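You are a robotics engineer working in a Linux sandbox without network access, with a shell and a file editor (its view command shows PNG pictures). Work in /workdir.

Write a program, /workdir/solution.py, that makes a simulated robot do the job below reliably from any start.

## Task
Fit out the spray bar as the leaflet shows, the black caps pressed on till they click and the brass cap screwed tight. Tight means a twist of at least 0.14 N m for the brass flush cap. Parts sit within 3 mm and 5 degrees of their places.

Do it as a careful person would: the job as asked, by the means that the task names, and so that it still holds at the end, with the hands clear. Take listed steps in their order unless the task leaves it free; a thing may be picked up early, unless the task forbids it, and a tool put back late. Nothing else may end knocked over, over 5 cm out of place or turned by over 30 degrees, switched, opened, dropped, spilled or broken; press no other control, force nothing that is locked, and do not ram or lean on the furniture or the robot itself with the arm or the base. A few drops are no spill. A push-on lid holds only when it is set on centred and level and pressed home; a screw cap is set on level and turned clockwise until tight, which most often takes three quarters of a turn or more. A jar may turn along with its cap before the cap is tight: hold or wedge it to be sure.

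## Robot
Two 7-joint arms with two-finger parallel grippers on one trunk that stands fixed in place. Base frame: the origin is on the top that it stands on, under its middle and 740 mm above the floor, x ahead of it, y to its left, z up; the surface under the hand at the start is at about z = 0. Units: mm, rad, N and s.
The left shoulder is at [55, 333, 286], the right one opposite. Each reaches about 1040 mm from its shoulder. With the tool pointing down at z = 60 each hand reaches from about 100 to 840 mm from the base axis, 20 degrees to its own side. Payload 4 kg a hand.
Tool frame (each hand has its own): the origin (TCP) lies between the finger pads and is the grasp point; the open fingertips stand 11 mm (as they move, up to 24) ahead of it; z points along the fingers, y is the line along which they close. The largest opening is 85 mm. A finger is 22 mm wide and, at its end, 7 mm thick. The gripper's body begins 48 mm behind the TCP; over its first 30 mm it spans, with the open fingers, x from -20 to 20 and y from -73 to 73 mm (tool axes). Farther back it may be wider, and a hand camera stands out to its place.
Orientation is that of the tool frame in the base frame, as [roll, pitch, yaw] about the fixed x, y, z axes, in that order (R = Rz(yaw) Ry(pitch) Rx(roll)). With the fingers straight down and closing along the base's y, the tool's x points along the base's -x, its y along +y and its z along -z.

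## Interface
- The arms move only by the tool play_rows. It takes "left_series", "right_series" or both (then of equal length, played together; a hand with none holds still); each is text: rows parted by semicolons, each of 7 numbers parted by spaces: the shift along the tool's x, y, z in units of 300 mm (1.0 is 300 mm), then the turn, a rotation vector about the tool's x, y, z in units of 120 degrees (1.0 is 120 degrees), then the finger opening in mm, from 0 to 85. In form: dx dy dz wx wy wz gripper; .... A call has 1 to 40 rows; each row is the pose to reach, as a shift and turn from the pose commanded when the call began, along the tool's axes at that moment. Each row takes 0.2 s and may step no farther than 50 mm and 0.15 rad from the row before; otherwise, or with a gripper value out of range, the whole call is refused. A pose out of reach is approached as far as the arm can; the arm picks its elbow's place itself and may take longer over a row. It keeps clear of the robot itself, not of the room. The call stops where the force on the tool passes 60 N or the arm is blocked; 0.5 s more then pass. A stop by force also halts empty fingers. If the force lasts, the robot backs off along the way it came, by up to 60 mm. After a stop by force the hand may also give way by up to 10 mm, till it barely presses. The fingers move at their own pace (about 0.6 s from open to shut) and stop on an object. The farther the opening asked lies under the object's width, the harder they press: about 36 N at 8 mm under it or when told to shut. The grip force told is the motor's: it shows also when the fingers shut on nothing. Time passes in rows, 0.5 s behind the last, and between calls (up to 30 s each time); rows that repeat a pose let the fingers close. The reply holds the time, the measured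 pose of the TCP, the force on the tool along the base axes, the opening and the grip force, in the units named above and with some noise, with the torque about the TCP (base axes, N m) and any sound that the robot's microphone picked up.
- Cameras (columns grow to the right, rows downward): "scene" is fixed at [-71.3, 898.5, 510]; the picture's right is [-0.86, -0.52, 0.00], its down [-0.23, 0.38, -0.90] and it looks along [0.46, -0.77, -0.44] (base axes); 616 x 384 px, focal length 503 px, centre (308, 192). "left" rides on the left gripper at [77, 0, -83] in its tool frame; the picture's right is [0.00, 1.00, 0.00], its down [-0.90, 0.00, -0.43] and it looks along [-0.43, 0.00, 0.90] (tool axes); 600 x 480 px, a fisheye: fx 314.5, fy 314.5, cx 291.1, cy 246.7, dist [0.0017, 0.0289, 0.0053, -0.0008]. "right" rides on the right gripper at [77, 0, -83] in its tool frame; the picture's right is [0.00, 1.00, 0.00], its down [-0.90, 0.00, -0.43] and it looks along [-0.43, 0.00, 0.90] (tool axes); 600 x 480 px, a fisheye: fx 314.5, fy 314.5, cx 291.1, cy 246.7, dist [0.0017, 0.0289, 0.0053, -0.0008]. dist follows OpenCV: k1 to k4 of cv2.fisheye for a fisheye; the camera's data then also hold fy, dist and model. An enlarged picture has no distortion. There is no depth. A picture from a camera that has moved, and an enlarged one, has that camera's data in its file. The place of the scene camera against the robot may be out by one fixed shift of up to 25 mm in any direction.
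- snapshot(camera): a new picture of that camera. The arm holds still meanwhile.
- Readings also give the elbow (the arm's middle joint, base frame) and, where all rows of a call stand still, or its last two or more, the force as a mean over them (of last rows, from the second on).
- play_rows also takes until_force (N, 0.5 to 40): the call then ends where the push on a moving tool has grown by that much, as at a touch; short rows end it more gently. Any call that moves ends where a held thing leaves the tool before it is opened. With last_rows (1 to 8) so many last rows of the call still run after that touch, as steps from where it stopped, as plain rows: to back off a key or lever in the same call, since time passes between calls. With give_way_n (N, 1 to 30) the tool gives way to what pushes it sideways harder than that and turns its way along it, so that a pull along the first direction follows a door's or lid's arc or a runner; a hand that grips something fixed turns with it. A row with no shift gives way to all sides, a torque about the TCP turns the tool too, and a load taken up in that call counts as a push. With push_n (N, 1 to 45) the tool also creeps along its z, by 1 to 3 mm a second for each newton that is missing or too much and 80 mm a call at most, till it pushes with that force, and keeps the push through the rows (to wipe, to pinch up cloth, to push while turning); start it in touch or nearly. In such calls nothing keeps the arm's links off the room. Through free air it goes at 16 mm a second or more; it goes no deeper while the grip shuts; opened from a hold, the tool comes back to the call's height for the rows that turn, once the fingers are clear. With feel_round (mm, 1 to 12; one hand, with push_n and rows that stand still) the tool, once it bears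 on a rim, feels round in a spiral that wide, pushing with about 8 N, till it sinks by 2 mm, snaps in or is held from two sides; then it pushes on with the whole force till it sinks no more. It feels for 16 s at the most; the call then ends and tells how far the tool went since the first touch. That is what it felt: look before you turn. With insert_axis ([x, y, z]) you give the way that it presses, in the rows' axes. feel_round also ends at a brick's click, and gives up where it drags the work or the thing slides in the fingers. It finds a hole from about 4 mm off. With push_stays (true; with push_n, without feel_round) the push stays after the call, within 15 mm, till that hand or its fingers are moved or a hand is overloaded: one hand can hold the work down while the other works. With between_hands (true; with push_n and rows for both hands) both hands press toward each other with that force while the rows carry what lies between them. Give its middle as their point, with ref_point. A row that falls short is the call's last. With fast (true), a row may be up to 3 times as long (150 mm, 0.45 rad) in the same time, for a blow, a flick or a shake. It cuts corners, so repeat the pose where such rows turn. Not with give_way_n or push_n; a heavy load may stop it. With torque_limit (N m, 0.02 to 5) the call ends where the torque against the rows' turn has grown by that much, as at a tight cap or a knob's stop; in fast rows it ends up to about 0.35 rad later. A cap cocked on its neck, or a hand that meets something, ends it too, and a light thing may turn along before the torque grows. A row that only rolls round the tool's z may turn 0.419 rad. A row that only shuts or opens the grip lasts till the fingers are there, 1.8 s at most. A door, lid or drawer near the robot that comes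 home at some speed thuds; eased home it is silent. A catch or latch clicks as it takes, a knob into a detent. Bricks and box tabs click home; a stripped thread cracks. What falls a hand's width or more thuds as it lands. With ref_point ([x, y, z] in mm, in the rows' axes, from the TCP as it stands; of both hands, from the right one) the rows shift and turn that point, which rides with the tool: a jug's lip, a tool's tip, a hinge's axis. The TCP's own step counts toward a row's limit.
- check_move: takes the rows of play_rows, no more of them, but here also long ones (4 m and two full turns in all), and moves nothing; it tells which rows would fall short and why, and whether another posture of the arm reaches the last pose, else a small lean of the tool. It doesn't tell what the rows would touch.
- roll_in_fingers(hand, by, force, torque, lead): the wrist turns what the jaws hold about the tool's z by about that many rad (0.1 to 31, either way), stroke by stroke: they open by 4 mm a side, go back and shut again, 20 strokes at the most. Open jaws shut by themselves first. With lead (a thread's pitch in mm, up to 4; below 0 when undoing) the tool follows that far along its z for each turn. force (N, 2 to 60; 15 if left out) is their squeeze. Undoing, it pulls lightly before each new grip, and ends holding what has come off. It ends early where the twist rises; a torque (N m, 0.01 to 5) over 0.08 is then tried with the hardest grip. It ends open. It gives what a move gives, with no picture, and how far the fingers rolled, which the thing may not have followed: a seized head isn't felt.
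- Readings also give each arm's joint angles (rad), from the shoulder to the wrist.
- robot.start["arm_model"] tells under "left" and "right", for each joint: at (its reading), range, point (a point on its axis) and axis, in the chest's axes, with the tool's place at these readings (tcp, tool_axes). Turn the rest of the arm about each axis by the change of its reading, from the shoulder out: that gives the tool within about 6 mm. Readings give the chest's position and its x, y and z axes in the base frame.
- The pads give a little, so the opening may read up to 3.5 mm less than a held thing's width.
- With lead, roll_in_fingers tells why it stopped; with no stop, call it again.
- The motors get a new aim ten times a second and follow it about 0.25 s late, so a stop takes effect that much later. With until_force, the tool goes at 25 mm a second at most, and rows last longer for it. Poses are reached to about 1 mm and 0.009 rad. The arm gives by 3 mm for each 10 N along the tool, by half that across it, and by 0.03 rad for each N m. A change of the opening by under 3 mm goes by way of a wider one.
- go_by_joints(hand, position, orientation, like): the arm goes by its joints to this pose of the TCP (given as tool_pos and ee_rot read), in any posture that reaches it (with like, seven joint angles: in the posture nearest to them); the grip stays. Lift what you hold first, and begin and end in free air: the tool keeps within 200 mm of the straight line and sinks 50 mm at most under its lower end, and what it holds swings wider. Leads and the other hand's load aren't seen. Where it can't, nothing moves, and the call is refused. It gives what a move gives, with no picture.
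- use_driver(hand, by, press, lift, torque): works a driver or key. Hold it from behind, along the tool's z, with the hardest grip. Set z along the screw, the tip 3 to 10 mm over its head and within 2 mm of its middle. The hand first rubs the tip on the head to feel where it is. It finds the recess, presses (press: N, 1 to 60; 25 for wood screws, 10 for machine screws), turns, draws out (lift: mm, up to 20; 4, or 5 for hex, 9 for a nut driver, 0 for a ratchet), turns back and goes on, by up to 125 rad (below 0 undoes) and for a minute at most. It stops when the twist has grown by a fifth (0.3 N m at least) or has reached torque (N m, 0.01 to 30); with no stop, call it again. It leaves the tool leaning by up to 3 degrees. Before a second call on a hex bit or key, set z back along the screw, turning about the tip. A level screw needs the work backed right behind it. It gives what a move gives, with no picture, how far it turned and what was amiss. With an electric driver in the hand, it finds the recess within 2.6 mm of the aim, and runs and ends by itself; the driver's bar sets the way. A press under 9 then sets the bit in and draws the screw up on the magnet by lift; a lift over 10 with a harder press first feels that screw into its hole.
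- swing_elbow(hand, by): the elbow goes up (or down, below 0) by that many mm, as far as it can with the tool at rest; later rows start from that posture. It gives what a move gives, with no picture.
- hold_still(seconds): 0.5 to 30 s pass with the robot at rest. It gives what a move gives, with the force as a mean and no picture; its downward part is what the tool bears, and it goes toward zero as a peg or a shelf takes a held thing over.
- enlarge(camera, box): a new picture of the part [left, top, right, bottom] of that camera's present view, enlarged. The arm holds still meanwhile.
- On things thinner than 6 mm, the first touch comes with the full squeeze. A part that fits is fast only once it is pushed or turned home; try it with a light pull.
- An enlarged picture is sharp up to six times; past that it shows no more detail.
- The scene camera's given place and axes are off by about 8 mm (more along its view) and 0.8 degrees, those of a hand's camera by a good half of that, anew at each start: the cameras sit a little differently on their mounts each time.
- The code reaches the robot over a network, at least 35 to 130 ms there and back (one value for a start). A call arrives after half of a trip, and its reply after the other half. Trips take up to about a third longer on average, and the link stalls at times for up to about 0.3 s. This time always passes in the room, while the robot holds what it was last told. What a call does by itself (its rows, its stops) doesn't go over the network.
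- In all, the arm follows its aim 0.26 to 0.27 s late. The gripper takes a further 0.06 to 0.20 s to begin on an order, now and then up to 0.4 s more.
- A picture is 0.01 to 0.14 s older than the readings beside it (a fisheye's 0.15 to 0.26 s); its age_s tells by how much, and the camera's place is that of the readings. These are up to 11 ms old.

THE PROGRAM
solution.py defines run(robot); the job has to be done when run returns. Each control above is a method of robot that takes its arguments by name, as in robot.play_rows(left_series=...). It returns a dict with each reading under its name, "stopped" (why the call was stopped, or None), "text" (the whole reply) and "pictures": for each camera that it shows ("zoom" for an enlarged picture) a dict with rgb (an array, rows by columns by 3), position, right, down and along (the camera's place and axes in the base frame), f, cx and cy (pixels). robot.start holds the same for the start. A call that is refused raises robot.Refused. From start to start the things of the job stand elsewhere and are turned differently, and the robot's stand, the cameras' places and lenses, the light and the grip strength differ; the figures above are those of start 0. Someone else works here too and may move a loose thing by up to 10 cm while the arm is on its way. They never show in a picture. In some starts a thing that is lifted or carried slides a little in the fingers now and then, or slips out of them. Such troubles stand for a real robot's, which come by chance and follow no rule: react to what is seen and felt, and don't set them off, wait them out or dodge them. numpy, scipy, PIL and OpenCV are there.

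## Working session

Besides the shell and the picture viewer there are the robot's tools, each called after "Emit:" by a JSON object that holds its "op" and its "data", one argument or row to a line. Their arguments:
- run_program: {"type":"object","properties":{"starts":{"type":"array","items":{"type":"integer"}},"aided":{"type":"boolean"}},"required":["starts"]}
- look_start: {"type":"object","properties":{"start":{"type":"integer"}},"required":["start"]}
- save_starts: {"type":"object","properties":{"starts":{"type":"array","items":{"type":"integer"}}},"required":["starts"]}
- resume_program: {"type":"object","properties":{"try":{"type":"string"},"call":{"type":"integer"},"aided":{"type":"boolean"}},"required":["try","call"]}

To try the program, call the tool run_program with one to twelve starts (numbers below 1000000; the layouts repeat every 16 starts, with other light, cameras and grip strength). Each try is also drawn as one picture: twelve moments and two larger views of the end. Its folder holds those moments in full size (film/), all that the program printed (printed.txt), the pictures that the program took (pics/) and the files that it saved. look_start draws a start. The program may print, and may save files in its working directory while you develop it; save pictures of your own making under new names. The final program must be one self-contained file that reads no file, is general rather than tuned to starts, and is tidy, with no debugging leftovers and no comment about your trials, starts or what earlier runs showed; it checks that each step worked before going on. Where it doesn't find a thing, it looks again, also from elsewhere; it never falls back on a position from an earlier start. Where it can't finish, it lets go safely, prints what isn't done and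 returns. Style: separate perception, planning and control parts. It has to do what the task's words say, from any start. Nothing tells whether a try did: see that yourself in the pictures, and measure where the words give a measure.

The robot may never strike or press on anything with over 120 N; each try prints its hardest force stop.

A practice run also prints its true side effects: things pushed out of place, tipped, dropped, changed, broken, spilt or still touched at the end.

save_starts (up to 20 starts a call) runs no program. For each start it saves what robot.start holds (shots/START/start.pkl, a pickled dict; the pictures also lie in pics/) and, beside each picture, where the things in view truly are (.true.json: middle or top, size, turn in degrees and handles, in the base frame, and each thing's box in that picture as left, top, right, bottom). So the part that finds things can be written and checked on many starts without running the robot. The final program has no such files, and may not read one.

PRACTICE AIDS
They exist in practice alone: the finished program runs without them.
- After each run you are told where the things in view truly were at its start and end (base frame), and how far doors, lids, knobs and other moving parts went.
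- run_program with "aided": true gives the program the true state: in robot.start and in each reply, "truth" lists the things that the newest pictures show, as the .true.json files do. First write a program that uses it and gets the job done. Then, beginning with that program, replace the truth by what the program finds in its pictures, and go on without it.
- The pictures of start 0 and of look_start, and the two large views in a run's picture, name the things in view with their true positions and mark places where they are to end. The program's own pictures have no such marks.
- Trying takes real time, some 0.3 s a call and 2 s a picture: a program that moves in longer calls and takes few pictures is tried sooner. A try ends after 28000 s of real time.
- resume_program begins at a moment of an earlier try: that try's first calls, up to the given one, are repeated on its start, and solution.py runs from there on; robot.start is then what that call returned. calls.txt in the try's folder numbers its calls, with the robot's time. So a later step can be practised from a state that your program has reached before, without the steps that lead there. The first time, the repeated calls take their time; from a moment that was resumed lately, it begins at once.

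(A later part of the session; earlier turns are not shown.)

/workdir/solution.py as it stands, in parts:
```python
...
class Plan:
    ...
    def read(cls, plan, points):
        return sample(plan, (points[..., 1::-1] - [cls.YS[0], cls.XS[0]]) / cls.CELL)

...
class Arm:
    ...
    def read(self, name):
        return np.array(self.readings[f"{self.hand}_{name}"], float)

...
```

```bash
cd /workdir && sed -n 381,720p src/4_control.py
```

```text
        fit = locate([view], lookalikes(part.kind), part.middle, scene.floors(part))
        if fit.quality < PLAIN_FIT - 0.15:
            scene.dismiss(part)
            raise Trouble(f"what looked like a {part.kind} is none")
        scene.replace(part, fit.part, 1.0)
        return fit.part, view

    # ---- One step of the leaflet ----

    def open_ports(self, step):
        return {port: kind for port, kind in step.items() if all(p.kind != kind for p in self.scene.fitted[port])}

    def do_step(self, step):
        attempts = 2 * len(step) + self.SPARE_ATTEMPTS
        while self.open_ports(step):
            attempts -= 1
            if attempts < 0:
                raise GiveUp("too many attempts failed")
            try:
                self.fit_next(self.open_ports(step))
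                if not self.open_ports(step) and FLUSH_PORT not in step:
                    self.inspect()
            except Trouble as trouble:
                self.recover(trouble)

    def choose(self, kinds):
        """The part to take next, or None: best one on the active hand's side that has given no trouble."""
        def troubles(part):
            return sum(apart(part, other) < 20 for other in self.setbacks)

        def cost(part):
            switch = hand_for(part.middle, self.active.hand) != self.active.hand
            off_bar = np.linalg.norm(part.middle - self.scene.bar.origin)
            return 2 * troubles(part) + switch + 4 * (part.kind not in kinds) + off_bar / 1000

        def worth_a_look(part):
            doubtful = self.scene.loose[part] > 1.0 and any(kind in kinds for kind in lookalikes(part.kind))
            return (part.kind in kinds or doubtful) and troubles(part) < self.MOST_SETBACKS

        return min(filter(worth_a_look, self.scene.loose), key=cost, default=None)

    def fit_next(self, open_ports):
        self.active.raise_elbow()
        if self.active.is_contorted():
            self.park(self.active)
        part = self.choose(set(open_ports.values()))
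        if part is None:
            self.search(open_ports)
            return
        self.setbacks.append(part)
        part, view = self.examine(part, self.arms[hand_for(part.middle, self.active.hand)])
        ports = [port for port, kind in open_ports.items() if part is not None and kind == part.kind]
        if not ports:
            return
        port = self.scene.port_under(part)
        if port in ports and part.shape is not QUICK_CAP:
            del self.scene.loose[part]
            self.book(self.active, part.kind, port)
            return
        arm, grasp, placing = self.pick(part, view, ports)
        if port in ports and arm.is_held_down():
            self.leave(arm, port)
        else:
            arm.rise(45 / np.sqrt(grasp.way_out[2]), grasp.way_out)
            if placing.port is None:
                if is_square(arm.held):
                    self.check_held(arm)
                self.put_down(arm, ports)
            else:
                self.place(arm, ports)
        self.setbacks.pop()

    def search(self, open_ports):
        """Looks for missing parts: all over the table, then on the ports, where one may have dropped in."""
        self.searches += 1
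        if self.searches > self.MOST_SEARCHES:
            raise GiveUp(f"no {' or '.join(sorted(set(open_ports.values())))} was found")
        self.setbacks, self.failed_grasps = [], []
        for arm in self.arms.values():
            arm.snags.clear()
        self.survey()
        arm = self.active
        for port, kind in open_ports.items():
            part = self.scene.bars[arm.hand].seated(kind, port)
            if self.choose({kind}) is None and \
                    self.travel_to_any(arm, viewpoints(arm.hand, part.middle, arm.pose, self.scene.solids(), 70, 0)):
                fit = fit_on_port(arm.look_at(part.middle, 32), part)
                if fit.quality > PLAIN_FIT:
                    self.scene.loose[fit.part] = 1.0

    def plan(self, part, ports):
        """An arm, a grasp and a placing for the part, and the way to it. If it can't go on to a
        port from where it lies, the task is to put it down in a better way first."""
        poses_now, failed = {hand: arm.pose for hand, arm in self.arms.items()}, list(self.failed_grasps)
        for grasp, placing in tasks(part, poses_now, self.active.hand, self.scene, ports, failed):
            arm = self.use(self.arms[grasp.hand])
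            arm.grip = grasp.opening
            lifted = backed_off(grasp, 80)
            onward = arc(arm.hand, lifted, placing.pose.raised(70)) + [placing.pose]
            way = self.find_way(arm, backed_off(grasp, OVER_GRASP), [grasp.pose] * 3 + [lifted] + onward)
            if way is not None:
                return Task(arm, grasp, placing), way
            failed.append(grasp)
        raise Trouble(f"no way to take a {part.kind}")

    def approach(self, part, view, ports):
        """Brings a hand over the part and has a last look at it. Returns the task and the part."""
        for _ in range(3):
            task, way = self.plan(part, ports)
            self.failed_grasps.append(task.grasp)
            task.arm.move(way)
            close = task.arm.look_at(part.middle, 32)
            views = [view, close] if view.camera is close.camera else [close]
            fit = locate(views, [part.kind], part.middle, self.scene.floors(part))
            if fit.quality < PLAIN_FIT - 0.15:
                raise Trouble(f"the {part.kind} is not under the hand")
            self.scene.replace(part, fit.part, 1.0)
            if np.linalg.norm(fit.part.middle - part.middle) < 4 and fit.part.axis @ part.axis > np.cos(0.2):
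                return task, fit.part
            self.failed_grasps.pop()
            part = fit.part
        raise Trouble(f"the {part.kind} could not be located")

    def pick(self, part, view, ports):
        """Grips the part and finds how it sits in the fingers. A grasp counts as failed until it holds."""
        task, part = self.approach(part, view, ports)
        arm, grasp, square = task.arm, task.grasp, is_square(task.grasp.held)
        pose = grasp_on(grasp, part)
        above = pose.shifted(grasp.way_out * (OVER_GRASP - 6))
        arm.move(line(arm.pose, above) + line(above, pose, 5), until_force=5)
        arm.set_grip(0.0)
        if abs(arm.width - grasp.width) > HOLD_TOLERANCE if square else arm.width < 8:
            arm.set_grip(grasp.opening)
            raise Trouble(f"the fingers missed the {part.kind}")
        self.failed_grasps.pop()
        del self.scene.loose[part]
        arm.held, arm.held_width = arm.pose.to_tool(part), grasp.width if square else arm.width
        if square:
            view = arm.look_at(part.middle, 28)
            part, arm.held_excess = gauge_held_part(view, arm.pose.to_room(centred(arm.pose.to_tool(part))))
            arm.held = centred(arm.pose.to_tool(part))
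        return task

    def check_held(self, arm):
        """Looks at the held part. Tells whether it has swung in the fingers."""
        view = arm.look_at(arm.pose.to_room(arm.held).middle, 28)
        expected = arm.pose.to_room(arm.held)
        part = follow_held_part(view, expected, arm.held_excess)
        if part is None:
            raise Trouble(f"the {expected.kind} does not sit in the fingers as it should")
        arm.held = centred(arm.pose.to_tool(part))
        return part.axis @ expected.axis < np.cos(0.12)

    def put_down(self, arm, ports=()):
        """Puts the held part down on a free place, from where it can be taken to one of the ports."""
        for laying in islice(layings(arm.hand, arm.held, arm.held_width, arm.pose, self.scene, ports), 6):
            way = self.find_way(arm, laying.pose.raised(OVER_GRASP + 15), [laying.pose])
            if way is not None:
                arm.move(way)
                arm.play(line(arm.pose, laying.pose.raised(-1), 4), until_force=4)
                part = arm.pose.to_room(arm.held)
                arm.let_go(arm.held_width + 12)
                self.scene.loose[part] = 5.0
                arm.rise(60)
                return
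        raise Trouble(f"no place to put the {arm.held.kind} down")

    def place(self, arm, ports):
        """Carries the held part to one of the ports and seats it."""
        placing = self.carry(arm, ports)
        clicked = self.seat(arm, placing)
        if arm.held.shape is QUICK_CAP and not clicked:
            self.press_home(arm)
        self.leave(arm, placing.port)

    def leave(self, arm, port):
        """Lets go of a part that has been seated, and checks it."""
        part = self.book(arm, arm.held.kind, port)
        arm.let_go(arm.held_width + 9)
        arm.rise(50)
        self.check_port(arm, port, arm.look_at(part.middle, 32))

    def book(self, arm, kind, port):
        self.scene.fitted[port].append(self.scene.bars[arm.hand].seated(kind, port))
        self.searches = 0
        return self.scene.fitted[port][-1]

    def carry(self, arm, ports):
        """Brings the held part upright over a port, with its place in the fingers known."""
        for _ in range(4):
            for placing in islice(placings(arm.hand, arm.held, arm.held_width, arm.pose, self.scene, ports), 8):
                way = self.find_way(arm, over_entry(placing.pose, arm.held), [placing.pose])
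                if way is not None:
                    break
            else:
                raise Trouble(f"no way to bring the {arm.held.kind} on to a port")
            arm.move(way)
            if not self.check_held(arm):
                return placing
        raise Trouble(f"the {arm.held.kind} keeps swinging in the fingers")

    def seat(self, arm, placing):
        """Lowers the held part on to its seat, feeling for it where it catches. Tells whether it clicked."""
        seat, bar = SEATS[arm.held.shape], self.scene.bars[arm.hand]

        def aim(z):
            return Pose.putting(arm.held.foot, bar.port(placing.port, z), placing.pose.yaw, swing(arm.held))

        def height():
            return arm.pose.to_room(arm.held).foot[2]

        def lower(start):
            return arm.play(line(arm.pose, start, 3) + line(start, start.raised(seat.rest - 2 - height()), 3), until_force=9)

        def feel():
            down = (-UP @ arm.pose.rotation).round(4).tolist()
            return arm.play([arm.pose] * 2, push_n=9, feel_round=3, insert_axis=down)

        for _ in range(3):
            arm.line_up(aim(seat.entry + 2.5))
            for action in (lambda: lower(aim(height())), feel, lambda: lower(arm.pose), feel):
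                reply = action()
                if height() < catching_height(arm.held, arm.held_width):
                    return has_clicked(reply)
            arm.rise(seat.clear + OVER_ENTRY - height())
            self.check_held(arm)
        raise Trouble(f"the {arm.held.kind} would not go on to port {placing.port + 1}")

    @staticmethod
    def press_home(arm):
        """Presses the held cap down till it clicks, or till it withstands a light pull."""
        for push in (22, 30, 38):
            reply = arm.play(line(arm.pose, arm.pose.raised(-push / AXIAL_STIFFNESS), 2), until_force=push)
            if has_clicked(reply):
                return
            slack = max(arm.read("force")[2], 0) / AXIAL_STIFFNESS
            arm.play(line(arm.pose, arm.pose.raised(slack + 2), 1) + [arm.pose.raised(slack + 2)] * 2)
            if arm.read("force")[2] < -3:
                return
        raise Trouble("the black cap did not click")

    def check_port(self, arm, port, view, highest=None):
        """Checks the top part on a port, with a second look before it is given up as loose."""
        part = self.scene.bars[arm.hand].seated(self.scene.fitted[port][-1].kind, port)
        highest = highest or SEATS[part.shape].rest
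        fit = fit_on_port(view, part)
        yaws = arm.pose.yaw + np.radians([-70, 70, -110, 110, 180])
        if not is_seated(fit, highest) and \
                self.travel_to_any(arm, viewpoints(arm.hand, part.middle, arm.pose, self.scene.solids(), 70, 0, yaws)):
            fit = fit_on_port(arm.look_at(part.middle, 32), part)
        if not is_seated(fit, highest):
            self.scene.fitted[port].pop()
            if fit.quality > 0.1:
                self.scene.loose[fit.part] = 1.0
            raise Trouble(f"the {part.kind} does not sit on port {port + 1}")

    def inspect(self):
        """Looks once more at all the parts of a step."""
        arm = self.active
        for ports in ((3, 4), (0, 1, 2)):
            point = self.scene.bar.port(np.mean(ports), 75)
            if not self.travel_to_any(arm, viewpoints(arm.hand, point, arm.pose, self.scene.solids(), 80, 10)):
                raise Trouble("no view of the bar")
            view = arm.look_at(point, 70)
            for port in ports:
                self.check_port(arm, port, view)

    # ---- The brass cap ----

    def fit_flush_cap(self):
        """Sets the brass cap on, screws it tight and sees that it has gone right down."""
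        self.do_step(STEPS[-1])
        arm, start = self.reach_flush_cap()
        twist = self.screw(arm, start)
        arm.rise(50)
        cap = self.scene.fitted[FLUSH_PORT][-1]
        self.check_port(arm, FLUSH_PORT, arm.look_at(cap.middle, 32), SEATS[FLUSH_CAP].home)
        if twist < SURE_TWIST:
            raise Trouble("the brass cap did not come tight")
        self.twist = twist

    def reach_flush_cap(self):
        """Brings open fingers round the brass cap. Returns the arm and the pose at which a stroke starts."""
        for arm in (self.active, self.active.other):
            for start in screwing_poses(arm.hand, self.scene):
                self.use(arm).grip = SCREWING_OPENING
                way = self.find_way(arm, start.raised(40), [start] + line(start, Pose(start.position, start.yaw - STROKE)))
                if way is not None:
                    arm.move(way)
                    arm.move(line(arm.pose, start, 5), until_force=5)
                    return arm, start
        raise Trouble("no way to turn the brass cap")

    def screw(self, arm, start):
        """Runs the cap down with a light grip and, where that meets resistance or has long met none,
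        goes on slowly with the hardest. Returns the twist that the cap has borne."""
        firmly, twist = False, 0.0
        for stroke in range(self.MOST_STROKES):
            arm.set_grip(0.0 if firmly else 2 * FLUSH_CAP.radius - 5)
            if abs(arm.width - 2 * FLUSH_CAP.radius) > HOLD_TOLERANCE:
                self.scene.fitted[FLUSH_PORT].clear()
                raise Trouble("the brass cap is not between the fingers")
            if firmly:
                twist, firmly = arm.twist_up_to(AIMED_TWIST), False
            else:
                reply = arm.play(rolled(arm.pose.raised(-0.7), STROKE, 0.25), torque_limit=0.08)
                firmly = bool(reply["stopped"]) or stroke > self.MOST_STROKES / 2
            arm.set_grip(SCREWING_OPENING)
            if twist >= SURE_TWIST:
                break
            arm.move(rolled(arm.pose.at_height(start.position[2]), wrap(arm.pose.yaw - start.yaw), 0.4))
        return twist

    def withdraw(self):
        """Leaves both hands empty and clear of the work."""
        arm = self.active
        if arm is not None:
            try:
                self.free(arm)
                self.park(arm)
            except Trouble as trouble:
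                print(f"While withdrawing: {trouble}")


def run(robot):
    job = Job(robot)
    try:
        job.run()
    except (GiveUp, Trouble) as reason:
        print(f"Stopping: {reason}.")
    job.withdraw()
    missing = job.unfinished()
    if missing:
        print("Not done: " + ", ".join(missing) + ".")
    else:
        print(f"The spray bar is fitted out; the brass cap took a twist of {job.twist:.2f} N m.")
```

```bash
cd /workdir; ls dev; sed -n 1,40p runs/023_start103/log.txt | cut -c1-260; cat dev/t29.py
```

```text
base.py
build.sh
cal1.py
cal2.py
cal3.py
cal8.pkl
col.py
e1.py
e2.py
e3.py
e4.py
e5.py
e6.py
e7.py
e8.py
geo.py
lib.py
mont.py
resume.sh
seats.py
short.sh
show.py
sub.py
t1.py
t10.py
t11.py
t12.py
t13.py
t14.py
t15.py
t16.py
t17.py
t18.py
t19.py
t2.py
t20.py
t21.py
t22.py
t23.py
t24.py
t25.py
t26.py
t27.py
t28.py
t29.py
t3.py
t4.py
t5.py
t6.py
t7.py
t8.py
t9.py
tl.sh
trace.py
txt.py
x_103.py
x_guard.py
x_resume.py
x_settle.py
x_survey.py
1     snapshot {'camera': 'left'}
> examine (red tip[ 21.4 -53.1   0. ][0. 0. 1.], 'left')
3   t=401.1 play l 12  [ 91.  -43.8 154.6] [10.   0.   0.1] F [1.2, -0.5, 0.5] T [0.02, -0.01, -0.02] w 49.6 0.1 q [ 1.2  0.4 -0.4  2.   0.2  0.8  1.3] 
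4     snapshot {'camera': 'left'}
5     enlarge {'camera': 'left', 'box': [248, 43, 362, 157]}
      locate Fit(part=red tip[ 28.1 -48.6  11.9][-0.95 -0.19 -0.26], quality=0.7025125026702881) 0.5s
6     check left hand would fall short: row 9, 10 (row 9: the arm would meet the robot's body; short by 4.0 mm and 0.0 rad; another posture of the arm reaches the last pose)
7     check left hand would fall short: row 10, 11 (row 10: the arm would meet the robot's body; short by 5.0 mm and 0.0 rad; another posture of the arm reaches the last pose)
8     check left hand would fall short: row 11, 12 (row 11: the arm would meet the robot's body; short by 4.0 mm and 0.0 rad; another posture of the arm reaches the last pose)
9     check left hand would fall short: row 12, 13 (row 12: the arm would meet the robot's body; short by 6.0 mm and 0.0 rad; another posture of the arm reaches the last pose)
!! Trying again: no way to take a red tip
10   t=412.7 play l 1  [ 91.1 -43.8 154.6] [10.1  0.   0.1] F [-0.5, -0.1, 0.0] T [0.03, 0.03, 0.0] w 56.0 0.1 q [ 1.2  0.4 -0.4  2.   0.2  0.8  1.3] 
11   t=414.2 play l 4  [ 90.3 -42.1 231. ] [10.1  0.   0. ] F [0.4, 0.0, -0.3] T [-0.02, 0.01, 0.0] w 56.0 0.0 q [ 1.1  0.3 -0.5  1.8  0.1  1.1  1.3] 
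12     snapshot {'camera': 'left'}
> examine (red tip[ 316.5 -395.5    0. ][0. 0. 1.], 'right')
14   t=418.6 play l 14  [373.3 445.4 374.5] [90.   0.   0.3] F [-0.7, -0.4, 0.4] T [0.02, 0.01, -0.02] w 56.0 0.1 q [ 0.2  0.   0.6  1.6 -0.   1.5  2. ] 
16   t=420.9 play r 7  [ 317.  -464.1  153.7] [-90.    0.2  -0.1] F [1.1, 0.1, 0.4] T [0.01, 0.01, 0.02] w 50.2 0.1 q [-0.3  0.2  0.3  2.2 -0.1  0.7  2.2] 
17     snapshot {'camera': 'right'}
18     enlarge {'camera': 'right', 'box': [242, 64, 355, 177]}
      locate Fit(part=red tip[ 316.4 -396.5   -0. ][-0. -0.  1.], quality=0.939596951007843) 0.3s
< plan ('right', Grasp(hand='right', pose=[ 316.4 -400.    36.5][-90.  10.   0.], held=red tip[-2.9  0.  36.5][ 0.17  0.   -0.98], width=12.7, opening=26.7, way_out=array([0., 0., 1.])), Placing(pose=[264.5  57.2 103.5][270.  10.   0.], port=4)) 0.6s
20   t=424.5 play r 4  [ 314.6 -400.9   71.3] [-89.8   9.8  -0.1] F [-0.2, -0.3, 0.0] T [0.0, 0.02, 0.0] w 26.6 0.0 q [-0.4  0.4  0.1  2.4 -0.4  0.5  2.4] 
21     enlarge {'camera': 'right', 'box': [243, 212, 367, 336]}
      locate Fit(part=red tip[ 316.3 -396.5   -0. ][-0. -0.  1.], quality=0.9619879126548767) 0.4s
22   t=427.3 play r 8 {'until_force': 5} [ 319.3 -398.3   36.4] [-90.2  10.    0.2] F [0.4, -0.2, -0.7] T [0.01, 0.02, 0.0] w 26.6 0.1 q [-0.5  0.5 -0.   2.4 -0.5  0.3  2.5] 
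23   t=428.4 play r 1  [ 319.4 -398.3   36.6] [-90.2  10.    0.3] F [-0.6, -0.5, 1.5] T [-0.03, -0.03, 0.0] w 13.4 26.7 q [-0.5  0.5 -0.   2.4 -0.5  0.3  2.5] 
24     enlarge {'camera': 'right', 'box': [230, 243, 364, 377]}
      fit_held_part q 0.95 shift [-0.74  0.1   0.83] tilt [-0.01 -0.   -0.  ] 0.1s
      gauge_held_part excess 1.1 0.1s
25   t=429.7 play r 2  [ 320.4 -398.5   81.7] [-90.2   9.9   0.3] F [0.3, 0.1, 0.4] T [-0.01, -0.01, -0.02] w 13.4 27.0 q [-0.4  0.4  0.1  2.3 -0.4  0.5  2.4] 
27   t=433.8 play r 16  [262.8  58.3 123.3] [-89.8  10.2  -0. ] F [-0.1, 0.5, -0.9] T [-0.02, -0.01, 0.0] w 13.4 26.8 q [ 0.9  0.5 -0.1  2.  -0.1  0.6  0.6] 
28     enlarge {'camera': 'right', 'box': [237, 243, 371, 377]}
      fit_held_part q 0.95 shift [-0.43  0.11  0.77] tilt [-0.01 -0.   -0.  ] 0.1s
> seat (red tip[-4.2  0.  36.3][ 0.17  0.   -0.98], Placing(pose=[264.5  58.6 103.5][270.  10.   0.], port=4), array([264.53,  60.74,  63.4 ]), array([-0.46, -0.52, -0.23]))
29   t=435.3 play r 3 {'until_force': 5} [265.6  59.3 110.9] [-90.3  10.2   0.1] F [-0.3, -0.3, 1.0] T [0.02, 0.01, 0.01] w 13.4 27.5 q [ 0.9  0.5 -0.1  2.  -0.1  0.5  0.6] 
30   t=436.1 play r 1 {'until_force': 5} [265.3  60.7 112.6] [-90.3   9.6  -0.3] F [1.4, 0.3, 0.2] T [-0.01, 0.02, 0.04] w 13.4 27.0 q [ 0.9  0.5 -0.1  2.  -0.1  0.6  0.6] 
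31   t=437.0 play r 1 {'until_force': 5} [265.   57.6 112.9] [-89.7  10.3   0.2] F [0.5, -0.9, 1.2] T [0.01, 0.0, -0.03] w 13.4 27.1 q [ 0.9  0.5 -0.1  2.  -0.1  0.5  0.6] 
32   t=438.6 play r 5 {'until_force': 9} [265.   60.2 103.3] [-90.2   9.8   0.1] F [-2.5, -1.4, 7.6] T [-0.02, 0.1, 0.02] w 13.4 27.2 q [ 0.9  0.5 -0.1  2.  -0.1  0.5  0.6] 
  LETGO right red tip 4 foot-port [ 0.1  0.9 66.6] F [-2.5 -1.4  7.6] yaw -90 lean 10
33   t=440.1 play r 1  [264.9  60.  103.2] [-90.2   9.7   0.2] F [0.4, -0.3, 0.4] T [0.03, 0.02, 0.01] w 22.2 0.0 q [ 0.9  0.5 -0.1  2.  -0.1  0.5  0.6] 
# planner coverage for parts dropped next to things
from t17 import *
run,k,kind,seed,count=sys.argv[1],int(sys.argv[2]),sys.argv[3],int(sys.argv[4]),int(sys.argv[5])
rng=np.random.default_rng(seed); base=scene_of(run,k)
named={'mast':MAST[:1],'arm':ROBOT_SOLIDS[3::2],'bar':[base.bar.body,base.bar.inlet]+base.bar.feet,'rack':[rack_solid(*p) for p in base.racks],'leaflet':[leaflet_solid(*base.leaflet)]}
margin={'mast':-3,'arm':-2,'bar':0,'rack':-2,'leaflet':-6}
every=[(s,margin[n]) for n,l in named.items() for s in l]+[(p.solid,0) for p in base.loose]
for name,solids in named.items():
  for i in range(count):
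    while True:
        spot=rng.uniform([-60,-600],[650,600]); p=resting_poses(kind,spot,[rng.uniform(0,7)])[rng.choice([2,2,2,0,1])]
        d=min(s.distance(p.middle[None])[0] for s in solids)
        if d>25 or base.table.distance(p.middle[None])[0]>-40: continue
        if name=='leaflet' and (p.middle[:2]-base.leaflet[:2])@level(base.leaflet[2]+np.pi/2)[:2]>40: continue
        d=min(s.distance(p.surface).min() for s in solids)-margin[name]
        if 0<d<3 and all(s.distance(p.surface).min()>m for s,m in every): break
    sc=scene_of(run,k); sc.loose[p]=1; hand=hand_for(p.middle,'right'); t=time.time()
    g,pl=next(tasks(p,{h:home(h,sc.wall) for h in SIDE},hand,sc,(0,4)),(None,None))
    t=time.time()-t
    w=g and next(ways(g.hand,home(g.hand,sc.wall),backed_off(g,35),tool_skin(g.opening),sc.solids()),None)
    print(name,p.middle.round(),p.axis.round(1),'NONE' if g is None else f"{g.hand} {g.pose} w{g.width:.0f} {'sq' if is_square(g.held) else 'SKEW'} {'up' if g.way_out[2]==1 else 'SLANT'} -> {pl.port} way {w and len(w)}",'%.0fs'%t,flush=True)
```

```bash
cd /workdir && cat src/1_geometry.py
```

```text
"""Fits out the spray bar: strainers, nozzle tips, black quick caps and the brass flush cap.

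The file has four parts: the geometry of the things, perception, planning and control.
Lengths are in mm and angles in rad, in the base frame unless a name says otherwise.
"""
import heapq
from collections import namedtuple
from functools import cached_property, lru_cache, partial
from itertools import islice, product

import cv2
import numpy as np
from scipy.ndimage import binary_fill_holes
from scipy.optimize import least_squares
from scipy.spatial import ConvexHull
from scipy.spatial.transform import Rotation

# ======================================================================================
# Geometry: the parts, the bar, the things around it and the hand
# ======================================================================================

UP = np.array([0.0, 0.0, 1.0])
SIDE = {"left": 1.0, "right": -1.0}


def unit(v):
    return v / (np.linalg.norm(v, axis=-1, keepdims=True) + 1e-12)


def wrap(angle):
    return (angle + np.pi) % (2 * np.pi) - np.pi


def turn(vector):
    return Rotation.from_rotvec(vector).as_matrix()


def about_z(angle):
    c, s = np.cos(angle), np.sin(angle)
    return np.array([[c, -s, 0], [s, c, 0], [0, 0, 1]])


def level(angle):
    """The horizontal unit vector with this bearing."""
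    return np.array([np.cos(angle), np.sin(angle), 0.0])


def bearing_of(vector):
    return np.arctan2(vector[1], vector[0])


def frame_along(axis):
    """A rotation whose z column is the axis."""
    x = unit(np.cross([0, 1, 0] if abs(axis[1]) < 0.9 else [1, 0, 0], axis))
    return np.column_stack([x, np.cross(axis, x), axis])


def lathe(profile, count=36):
    """Points on the circles (radius, height) about the z axis."""
    a = np.arange(count) * 2 * np.pi / count
    return np.vstack([np.c_[r * np.cos(a), r * np.sin(a), np.full(count, h)] for r, h in profile])


def corners(xs, ys, zs):
    return np.array([[x, y, z] for x in xs for y in ys for z in zs], float)


class Solid:
    """A convex body, grown by a margin. Its distance is never more than the true one."""

    def __init__(self, vertices, margin=0.0):
        self.vertices = np.asarray(vertices, float)
        self.planes = np.unique(ConvexHull(self.vertices).equations.round(6), axis=0) - [0, 0, 0, margin]
        self.low, self.high = self.vertices.min(0) - margin, self.vertices.max(0) + margin

    def distance(self, points):
        return (points @ self.planes[:, :3].T + self.planes[:, 3]).max(1)


class Shape:
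    """A turned part, with heights counted from the end that points down when it is fitted.

    pieces: convex profiles of (radius, height); the first `plain` ones lack the part's colour.
    bores: (radius, from, to). rims: circles that show as edges. bands: (radius, from, to) where
    the fingers should hold it; by spare_bands it can be turned over but not fitted.
    lying: the slope of its axis and the height of its middle when it lies on its side.
    """

    def __init__(self, pieces, bores, rims, bands, lying, plain=0, spare_bands=()):
        self.pieces = [lathe(p) for p in pieces]
        self.coloured = self.pieces[plain:]
        self.profile = np.array([point for p in pieces for point in p], float)
        self.radius, self.length = self.profile.max(0)
        self.bores, self.rims, self.lying = bores, rims, lying
        self.bands, self.spare_bands = bands, list(spare_bands)

    def contains(self, points):
        r, h = np.hypot(points[..., 0], points[..., 1]), points[..., 2]
        inside = r < np.interp(h, self.profile[:, 1], self.profile[:, 0], left=0, right=0) - 0.2
        for radius, low, high in self.bores:
            inside &= ~((r < radius + 0.2) & (h >= low) & (h <= high))
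        return inside


STRAINER = Shape(
    pieces=[[(5.0, 0), (6.1, 1.8), (6.1, 19.3)], [(9.6, 19.3), (9.75, 28.4), (9.4, 28.9)]], plain=1,
    bores=[(5.0, 10, 29), (6.0, 28.2, 29)], rims=[(9.6, 19.3), (9.6, 28.8), (6, 28.9), (5, 27.9), (5, 0)],
    bands=[(9.75, 20, 29)], spare_bands=[(6.1, 2, 17)], lying=(0.19, 8.9))
TIP = Shape(
    pieces=[[(3.7, 0), (4.7, 1.2), (4.7, 6.2)], [(9.6, 6.2), (9.75, 9.3)], [(6.35, 9.3), (6.35, 22), (5, 25.5)]],
    bores=[(1.75, 20, 26)], rims=[(9.6, 6.2), (9.75, 9.3), (5, 25.5), (1.75, 25.5), (3.7, 0)],
    bands=[(6.35, 11, 22), (9.75, 6.2, 9.3)], lying=(-0.26, 8.6))
QUICK_CAP = Shape(
    pieces=[[(14.6, 0), (15.1, 4), (15, 21), (13.4, 26)]],
    bores=[(11.2, 0, 23), (7, 23, 26)], rims=[(13.4, 26), (7, 26), (14.6, 0), (11.2, 0)],
    bands=[(15, 7, 22)], lying=(0.0, 15.0))
FLUSH_CAP = Shape(
    pieces=[[(13.1, 0), (13.4, 2), (13.4, 19.3), (12.1, 21)]],
    bores=[(8, 0, 17), (9, 0, 1)], rims=[(12.1, 21), (13.1, 0), (9, 0), (8, 1)],
    bands=[(13.4, 5, 19.3)], lying=(0.0, 13.4))

SHAPES = {"strainer": STRAINER, "red tip": TIP, "blue tip": TIP, "yellow tip": TIP,
          "black cap": QUICK_CAP, "brass cap": FLUSH_CAP}

# The leaflet's steps: which part goes on which port, counted from the inlet.
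STEPS = [
    {port: "strainer" for port in range(5)},
    dict(enumerate(["red tip", "blue tip", "yellow tip", "blue tip", "red tip"])),
    {port: "black cap" for port in range(5)},
    {5: "brass cap"},
]
FLUSH_PORT = 5
TIGHT_TWIST = 0.14

# Heights of a part's foot over the table: where it clears what it goes on to, where the close fit
# begins, where it can no longer fall off, when it has been set on, and when pressed or screwed home.
Seat = namedtuple("Seat", "clear entry caught rest home")
SEATS = {STRAINER: Seat(63.4, 63.4, 49.0, 44.3, 44.3), TIP: Seat(73.3, 73.3, 70.2, 67.0, 67.0),
         QUICK_CAP: Seat(92.6, 76.4, 57.8, 55.3, 54.0), FLUSH_CAP: Seat(66.0, 66.0, 61.5, 59.0, 54.0)}


class Part:
    """One part, given by the middle of its foot and the axis from there to its top."""

    def __init__(self, kind, foot, axis=UP):
        self.kind, self.shape = kind, SHAPES[kind]
        self.foot, self.axis = np.array(foot, float), unit(np.array(axis, float))

    @property
    def middle(self):
        return self.foot + self.axis * self.shape.length / 2

    def place(self, local):
        return local @ frame_along(self.axis).T + self.foot

    def moved(self, rotation, shift):
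        return Part(self.kind, rotation @ self.foot + shift, rotation @ self.axis)

    @cached_property
    def surface(self):
        return self.place(np.vstack(self.shape.pieces))

    def lowest(self):
        return self.surface[:, 2].min()

    @cached_property
    def solid(self):
        r = self.shape.radius
        return Solid(self.place(lathe([(r, 0), (r, self.shape.length)], 12)), 0.5)


def resting_poses(kind, spot, bearings):
    """The ways in which a part can rest on the table with its middle over the spot."""
    shape = SHAPES[kind]
    slope, height = shape.lying
    ways = [(UP, shape.length / 2), (-UP, shape.length / 2)]
    ways += [(level(a) * np.cos(slope) + UP * np.sin(slope), height) for a in bearings]
    return [Part(kind, np.r_[spot[:2], z] - axis * shape.length / 2, axis) for axis, z in ways]


class Bar:
    """The spray bar, given by its middle and the bearing from its inlet to its flush port."""

    PITCH, PORT_TOP = 46.0, 63.4
    PORT_RIMS = [(10.5, -0.5), (10.0, 0), (7.5, 0), (6.5, -1)]

    def __init__(self, x, y, bearing):
        self.origin, self.bearing = np.array([x, y, 0.0]), bearing

    def place(self, local):
        return local @ about_z(self.bearing).T + self.origin

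    def port(self, index, z=PORT_TOP):
        return self.place(np.array([(index - 2.5) * self.PITCH, 0, z]))

    def seated(self, kind, index):
        return Part(kind, self.port(index, SEATS[SHAPES[kind]].home))

    @cached_property
    def body(self):
        return Solid(self.place(corners((-138, 138), (-17, 17), (0, 48))))

    @cached_property
    def tube(self):
        return Solid(self.place(corners((-138, 138), (-17, 17), (16, 48))))

    @cached_property
    def inlet(self):
        return Solid(self.place(corners((-166, -138), (-11, 11), (20, 44))))

    @cached_property
    def feet(self):
        return [Solid(self.place(corners((x - 16, x + 16), (-41, 41), (0, 6)))) for x in (-80, 80)]

    @cached_property
    def ports(self):
        return [Solid(lathe([(14, 48), (14, 53), (10.5, 64)], 12) + self.port(k, 0)) for k in range(6)]


RACK_LENGTH, RACK_WIDTH, RACK_HEIGHTS = 248.0, 40.0, (14.0, 24.0)
LEAFLET_WIDTH, LEAFLET_DEPTH = 420.0, 195.0


def rack_solid(x, y, bearing):
    box = corners((-RACK_LENGTH / 2, RACK_LENGTH / 2), (-RACK_WIDTH / 2, RACK_WIDTH / 2), (0, max(RACK_HEIGHTS)))
    return Solid(box @ about_z(bearing).T + [x, y, 0], 2.0)


def leaflet_solid(x, y, bearing):
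    """The leaflet on its stand, from the middle of its front edge; it leans away along its own y."""
    section = [(-2, 0), (125, 268), (150, 268), (LEAFLET_DEPTH, 0)]
    wedge = np.array([[s * LEAFLET_WIDTH / 2, d, z] for s in (-1, 1) for d, z in section])
    return Solid(wedge @ about_z(bearing).T + [x, y, 0], 6.0)


def wall_solid(x, y, bearing):
    """The wall behind the table, from a point of the table's far edge."""
    return Solid(corners((-1500, 1500), (5, 400), (0, 1200)) @ about_z(bearing).T + [x, y, 0])


SHOULDERS = {hand: np.array([60.0, 330.0 * side, 286.0]) for hand, side in SIDE.items()}
MAST = [Solid(lathe([(48, 0), (48, 80)], 12)), Solid(corners((-105, 74), (-36, 36), (68, 108))),
        Solid(np.vstack([lathe([(26, 100)], 12), lathe([(38, 700)], 12) - [135, 0, 0]]))]
ROBOT_SOLIDS = MAST + [Solid(lathe([(radius, low), (radius, high)], 12) + shoulder * [1, 1, 0])
                       for shoulder in SHOULDERS.values() for radius, low, high in ((48, 0, 200), (62, 200, 350))]

# The hand camera's place and axes (right, down, along) in the tool frame, as drawn.
CAMERA_PLACE = np.array([77.0, 0.0, -82.7])
CAMERA_AXES = np.array([[0, 1, 0], [-0.9028, 0, -0.43], [-0.43, 0, 0.9028]]).T
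PAD_HALF_WIDTH, PAD_LENGTH = 11.0, 37.0


def fingertip(opening):
    """How far the fingertips stand ahead of the TCP; they swing on links of 57 mm."""
    return np.sqrt(57.0 ** 2 - (opening / 2 - 5.3) ** 2) - 32.7


def finger_blocks(opening):
    """Pads, finger backs and links of both fingers as sets of eight corners in the tool frame."""
    y, z = opening / 2, fingertip(opening)
    one = [corners((-11, 11), (y, y + 7.5), (z - PAD_LENGTH - 3, z)),
           np.vstack([corners((-8, 8), (y + 7, y + 14), (z - 6,)), corners((-8, 8), (y + 7, y + 17.5), (z - 14,))]),
           corners((-9, 9), (y + 7, y + 18), (z - 40, z - 14)),
           np.vstack([corners((-19, 19), (y - 1, y + 26), (z - 38,)), corners((-19, 19), (y - 4, y + 42), (z - 56,))]),
           np.vstack([corners((-20, 20), (y - 4, y + 42), (z - 56,)), corners((-20, 20), (5, 72), (-70,))])]
    return one + [block * [1, -1, 1] for block in one]


PALM = corners((-20, 20), (-70, 70), (-100, -48))
HAND_BLOCKS = [PALM, corners((-38, 38), (-42, 42), (-150, -75)), corners((40, 100), (-22, 22), (-135, -72)),
               corners((-62, 78), (-44, 44), (-230, -120)), corners((-46, 46), (-46, 46), (-355, -230))]
```

```bash
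cd /workdir
cat dev/build.sh; dev/build.sh dev && python -c "import ast;ast.parse(open('solution.py').read())" && tail -5 solution.py && rm -rf /tmp/src_024 && cp -r src /tmp/src_024; df -h /workdir | tail -1; du -sh runs
```

```text
#!/bin/bash
# build.sh            -> clean solution.py
# build.sh dev [extra.py] -> with trace (and an extra patch file)
cd /workdir
cat src/*.py > solution.py
if [ "$1" = dev ]; then cat dev/trace.py >> solution.py; [ -n "$2" ] && cat "$2" >> solution.py; fi
python3 -c "import ast;ast.parse(open('/workdir/solution.py').read())"
def do_step(self, step):
    import os
    if not os.path.exists('state_%d.pkl' % STEPS.index(step)): _save_state(self, str(STEPS.index(step)))
    _do_step(self, step)
Job.do_step = do_step
/dev/vda        252G  4.4G   77G   6% /
2.7G	runs
```

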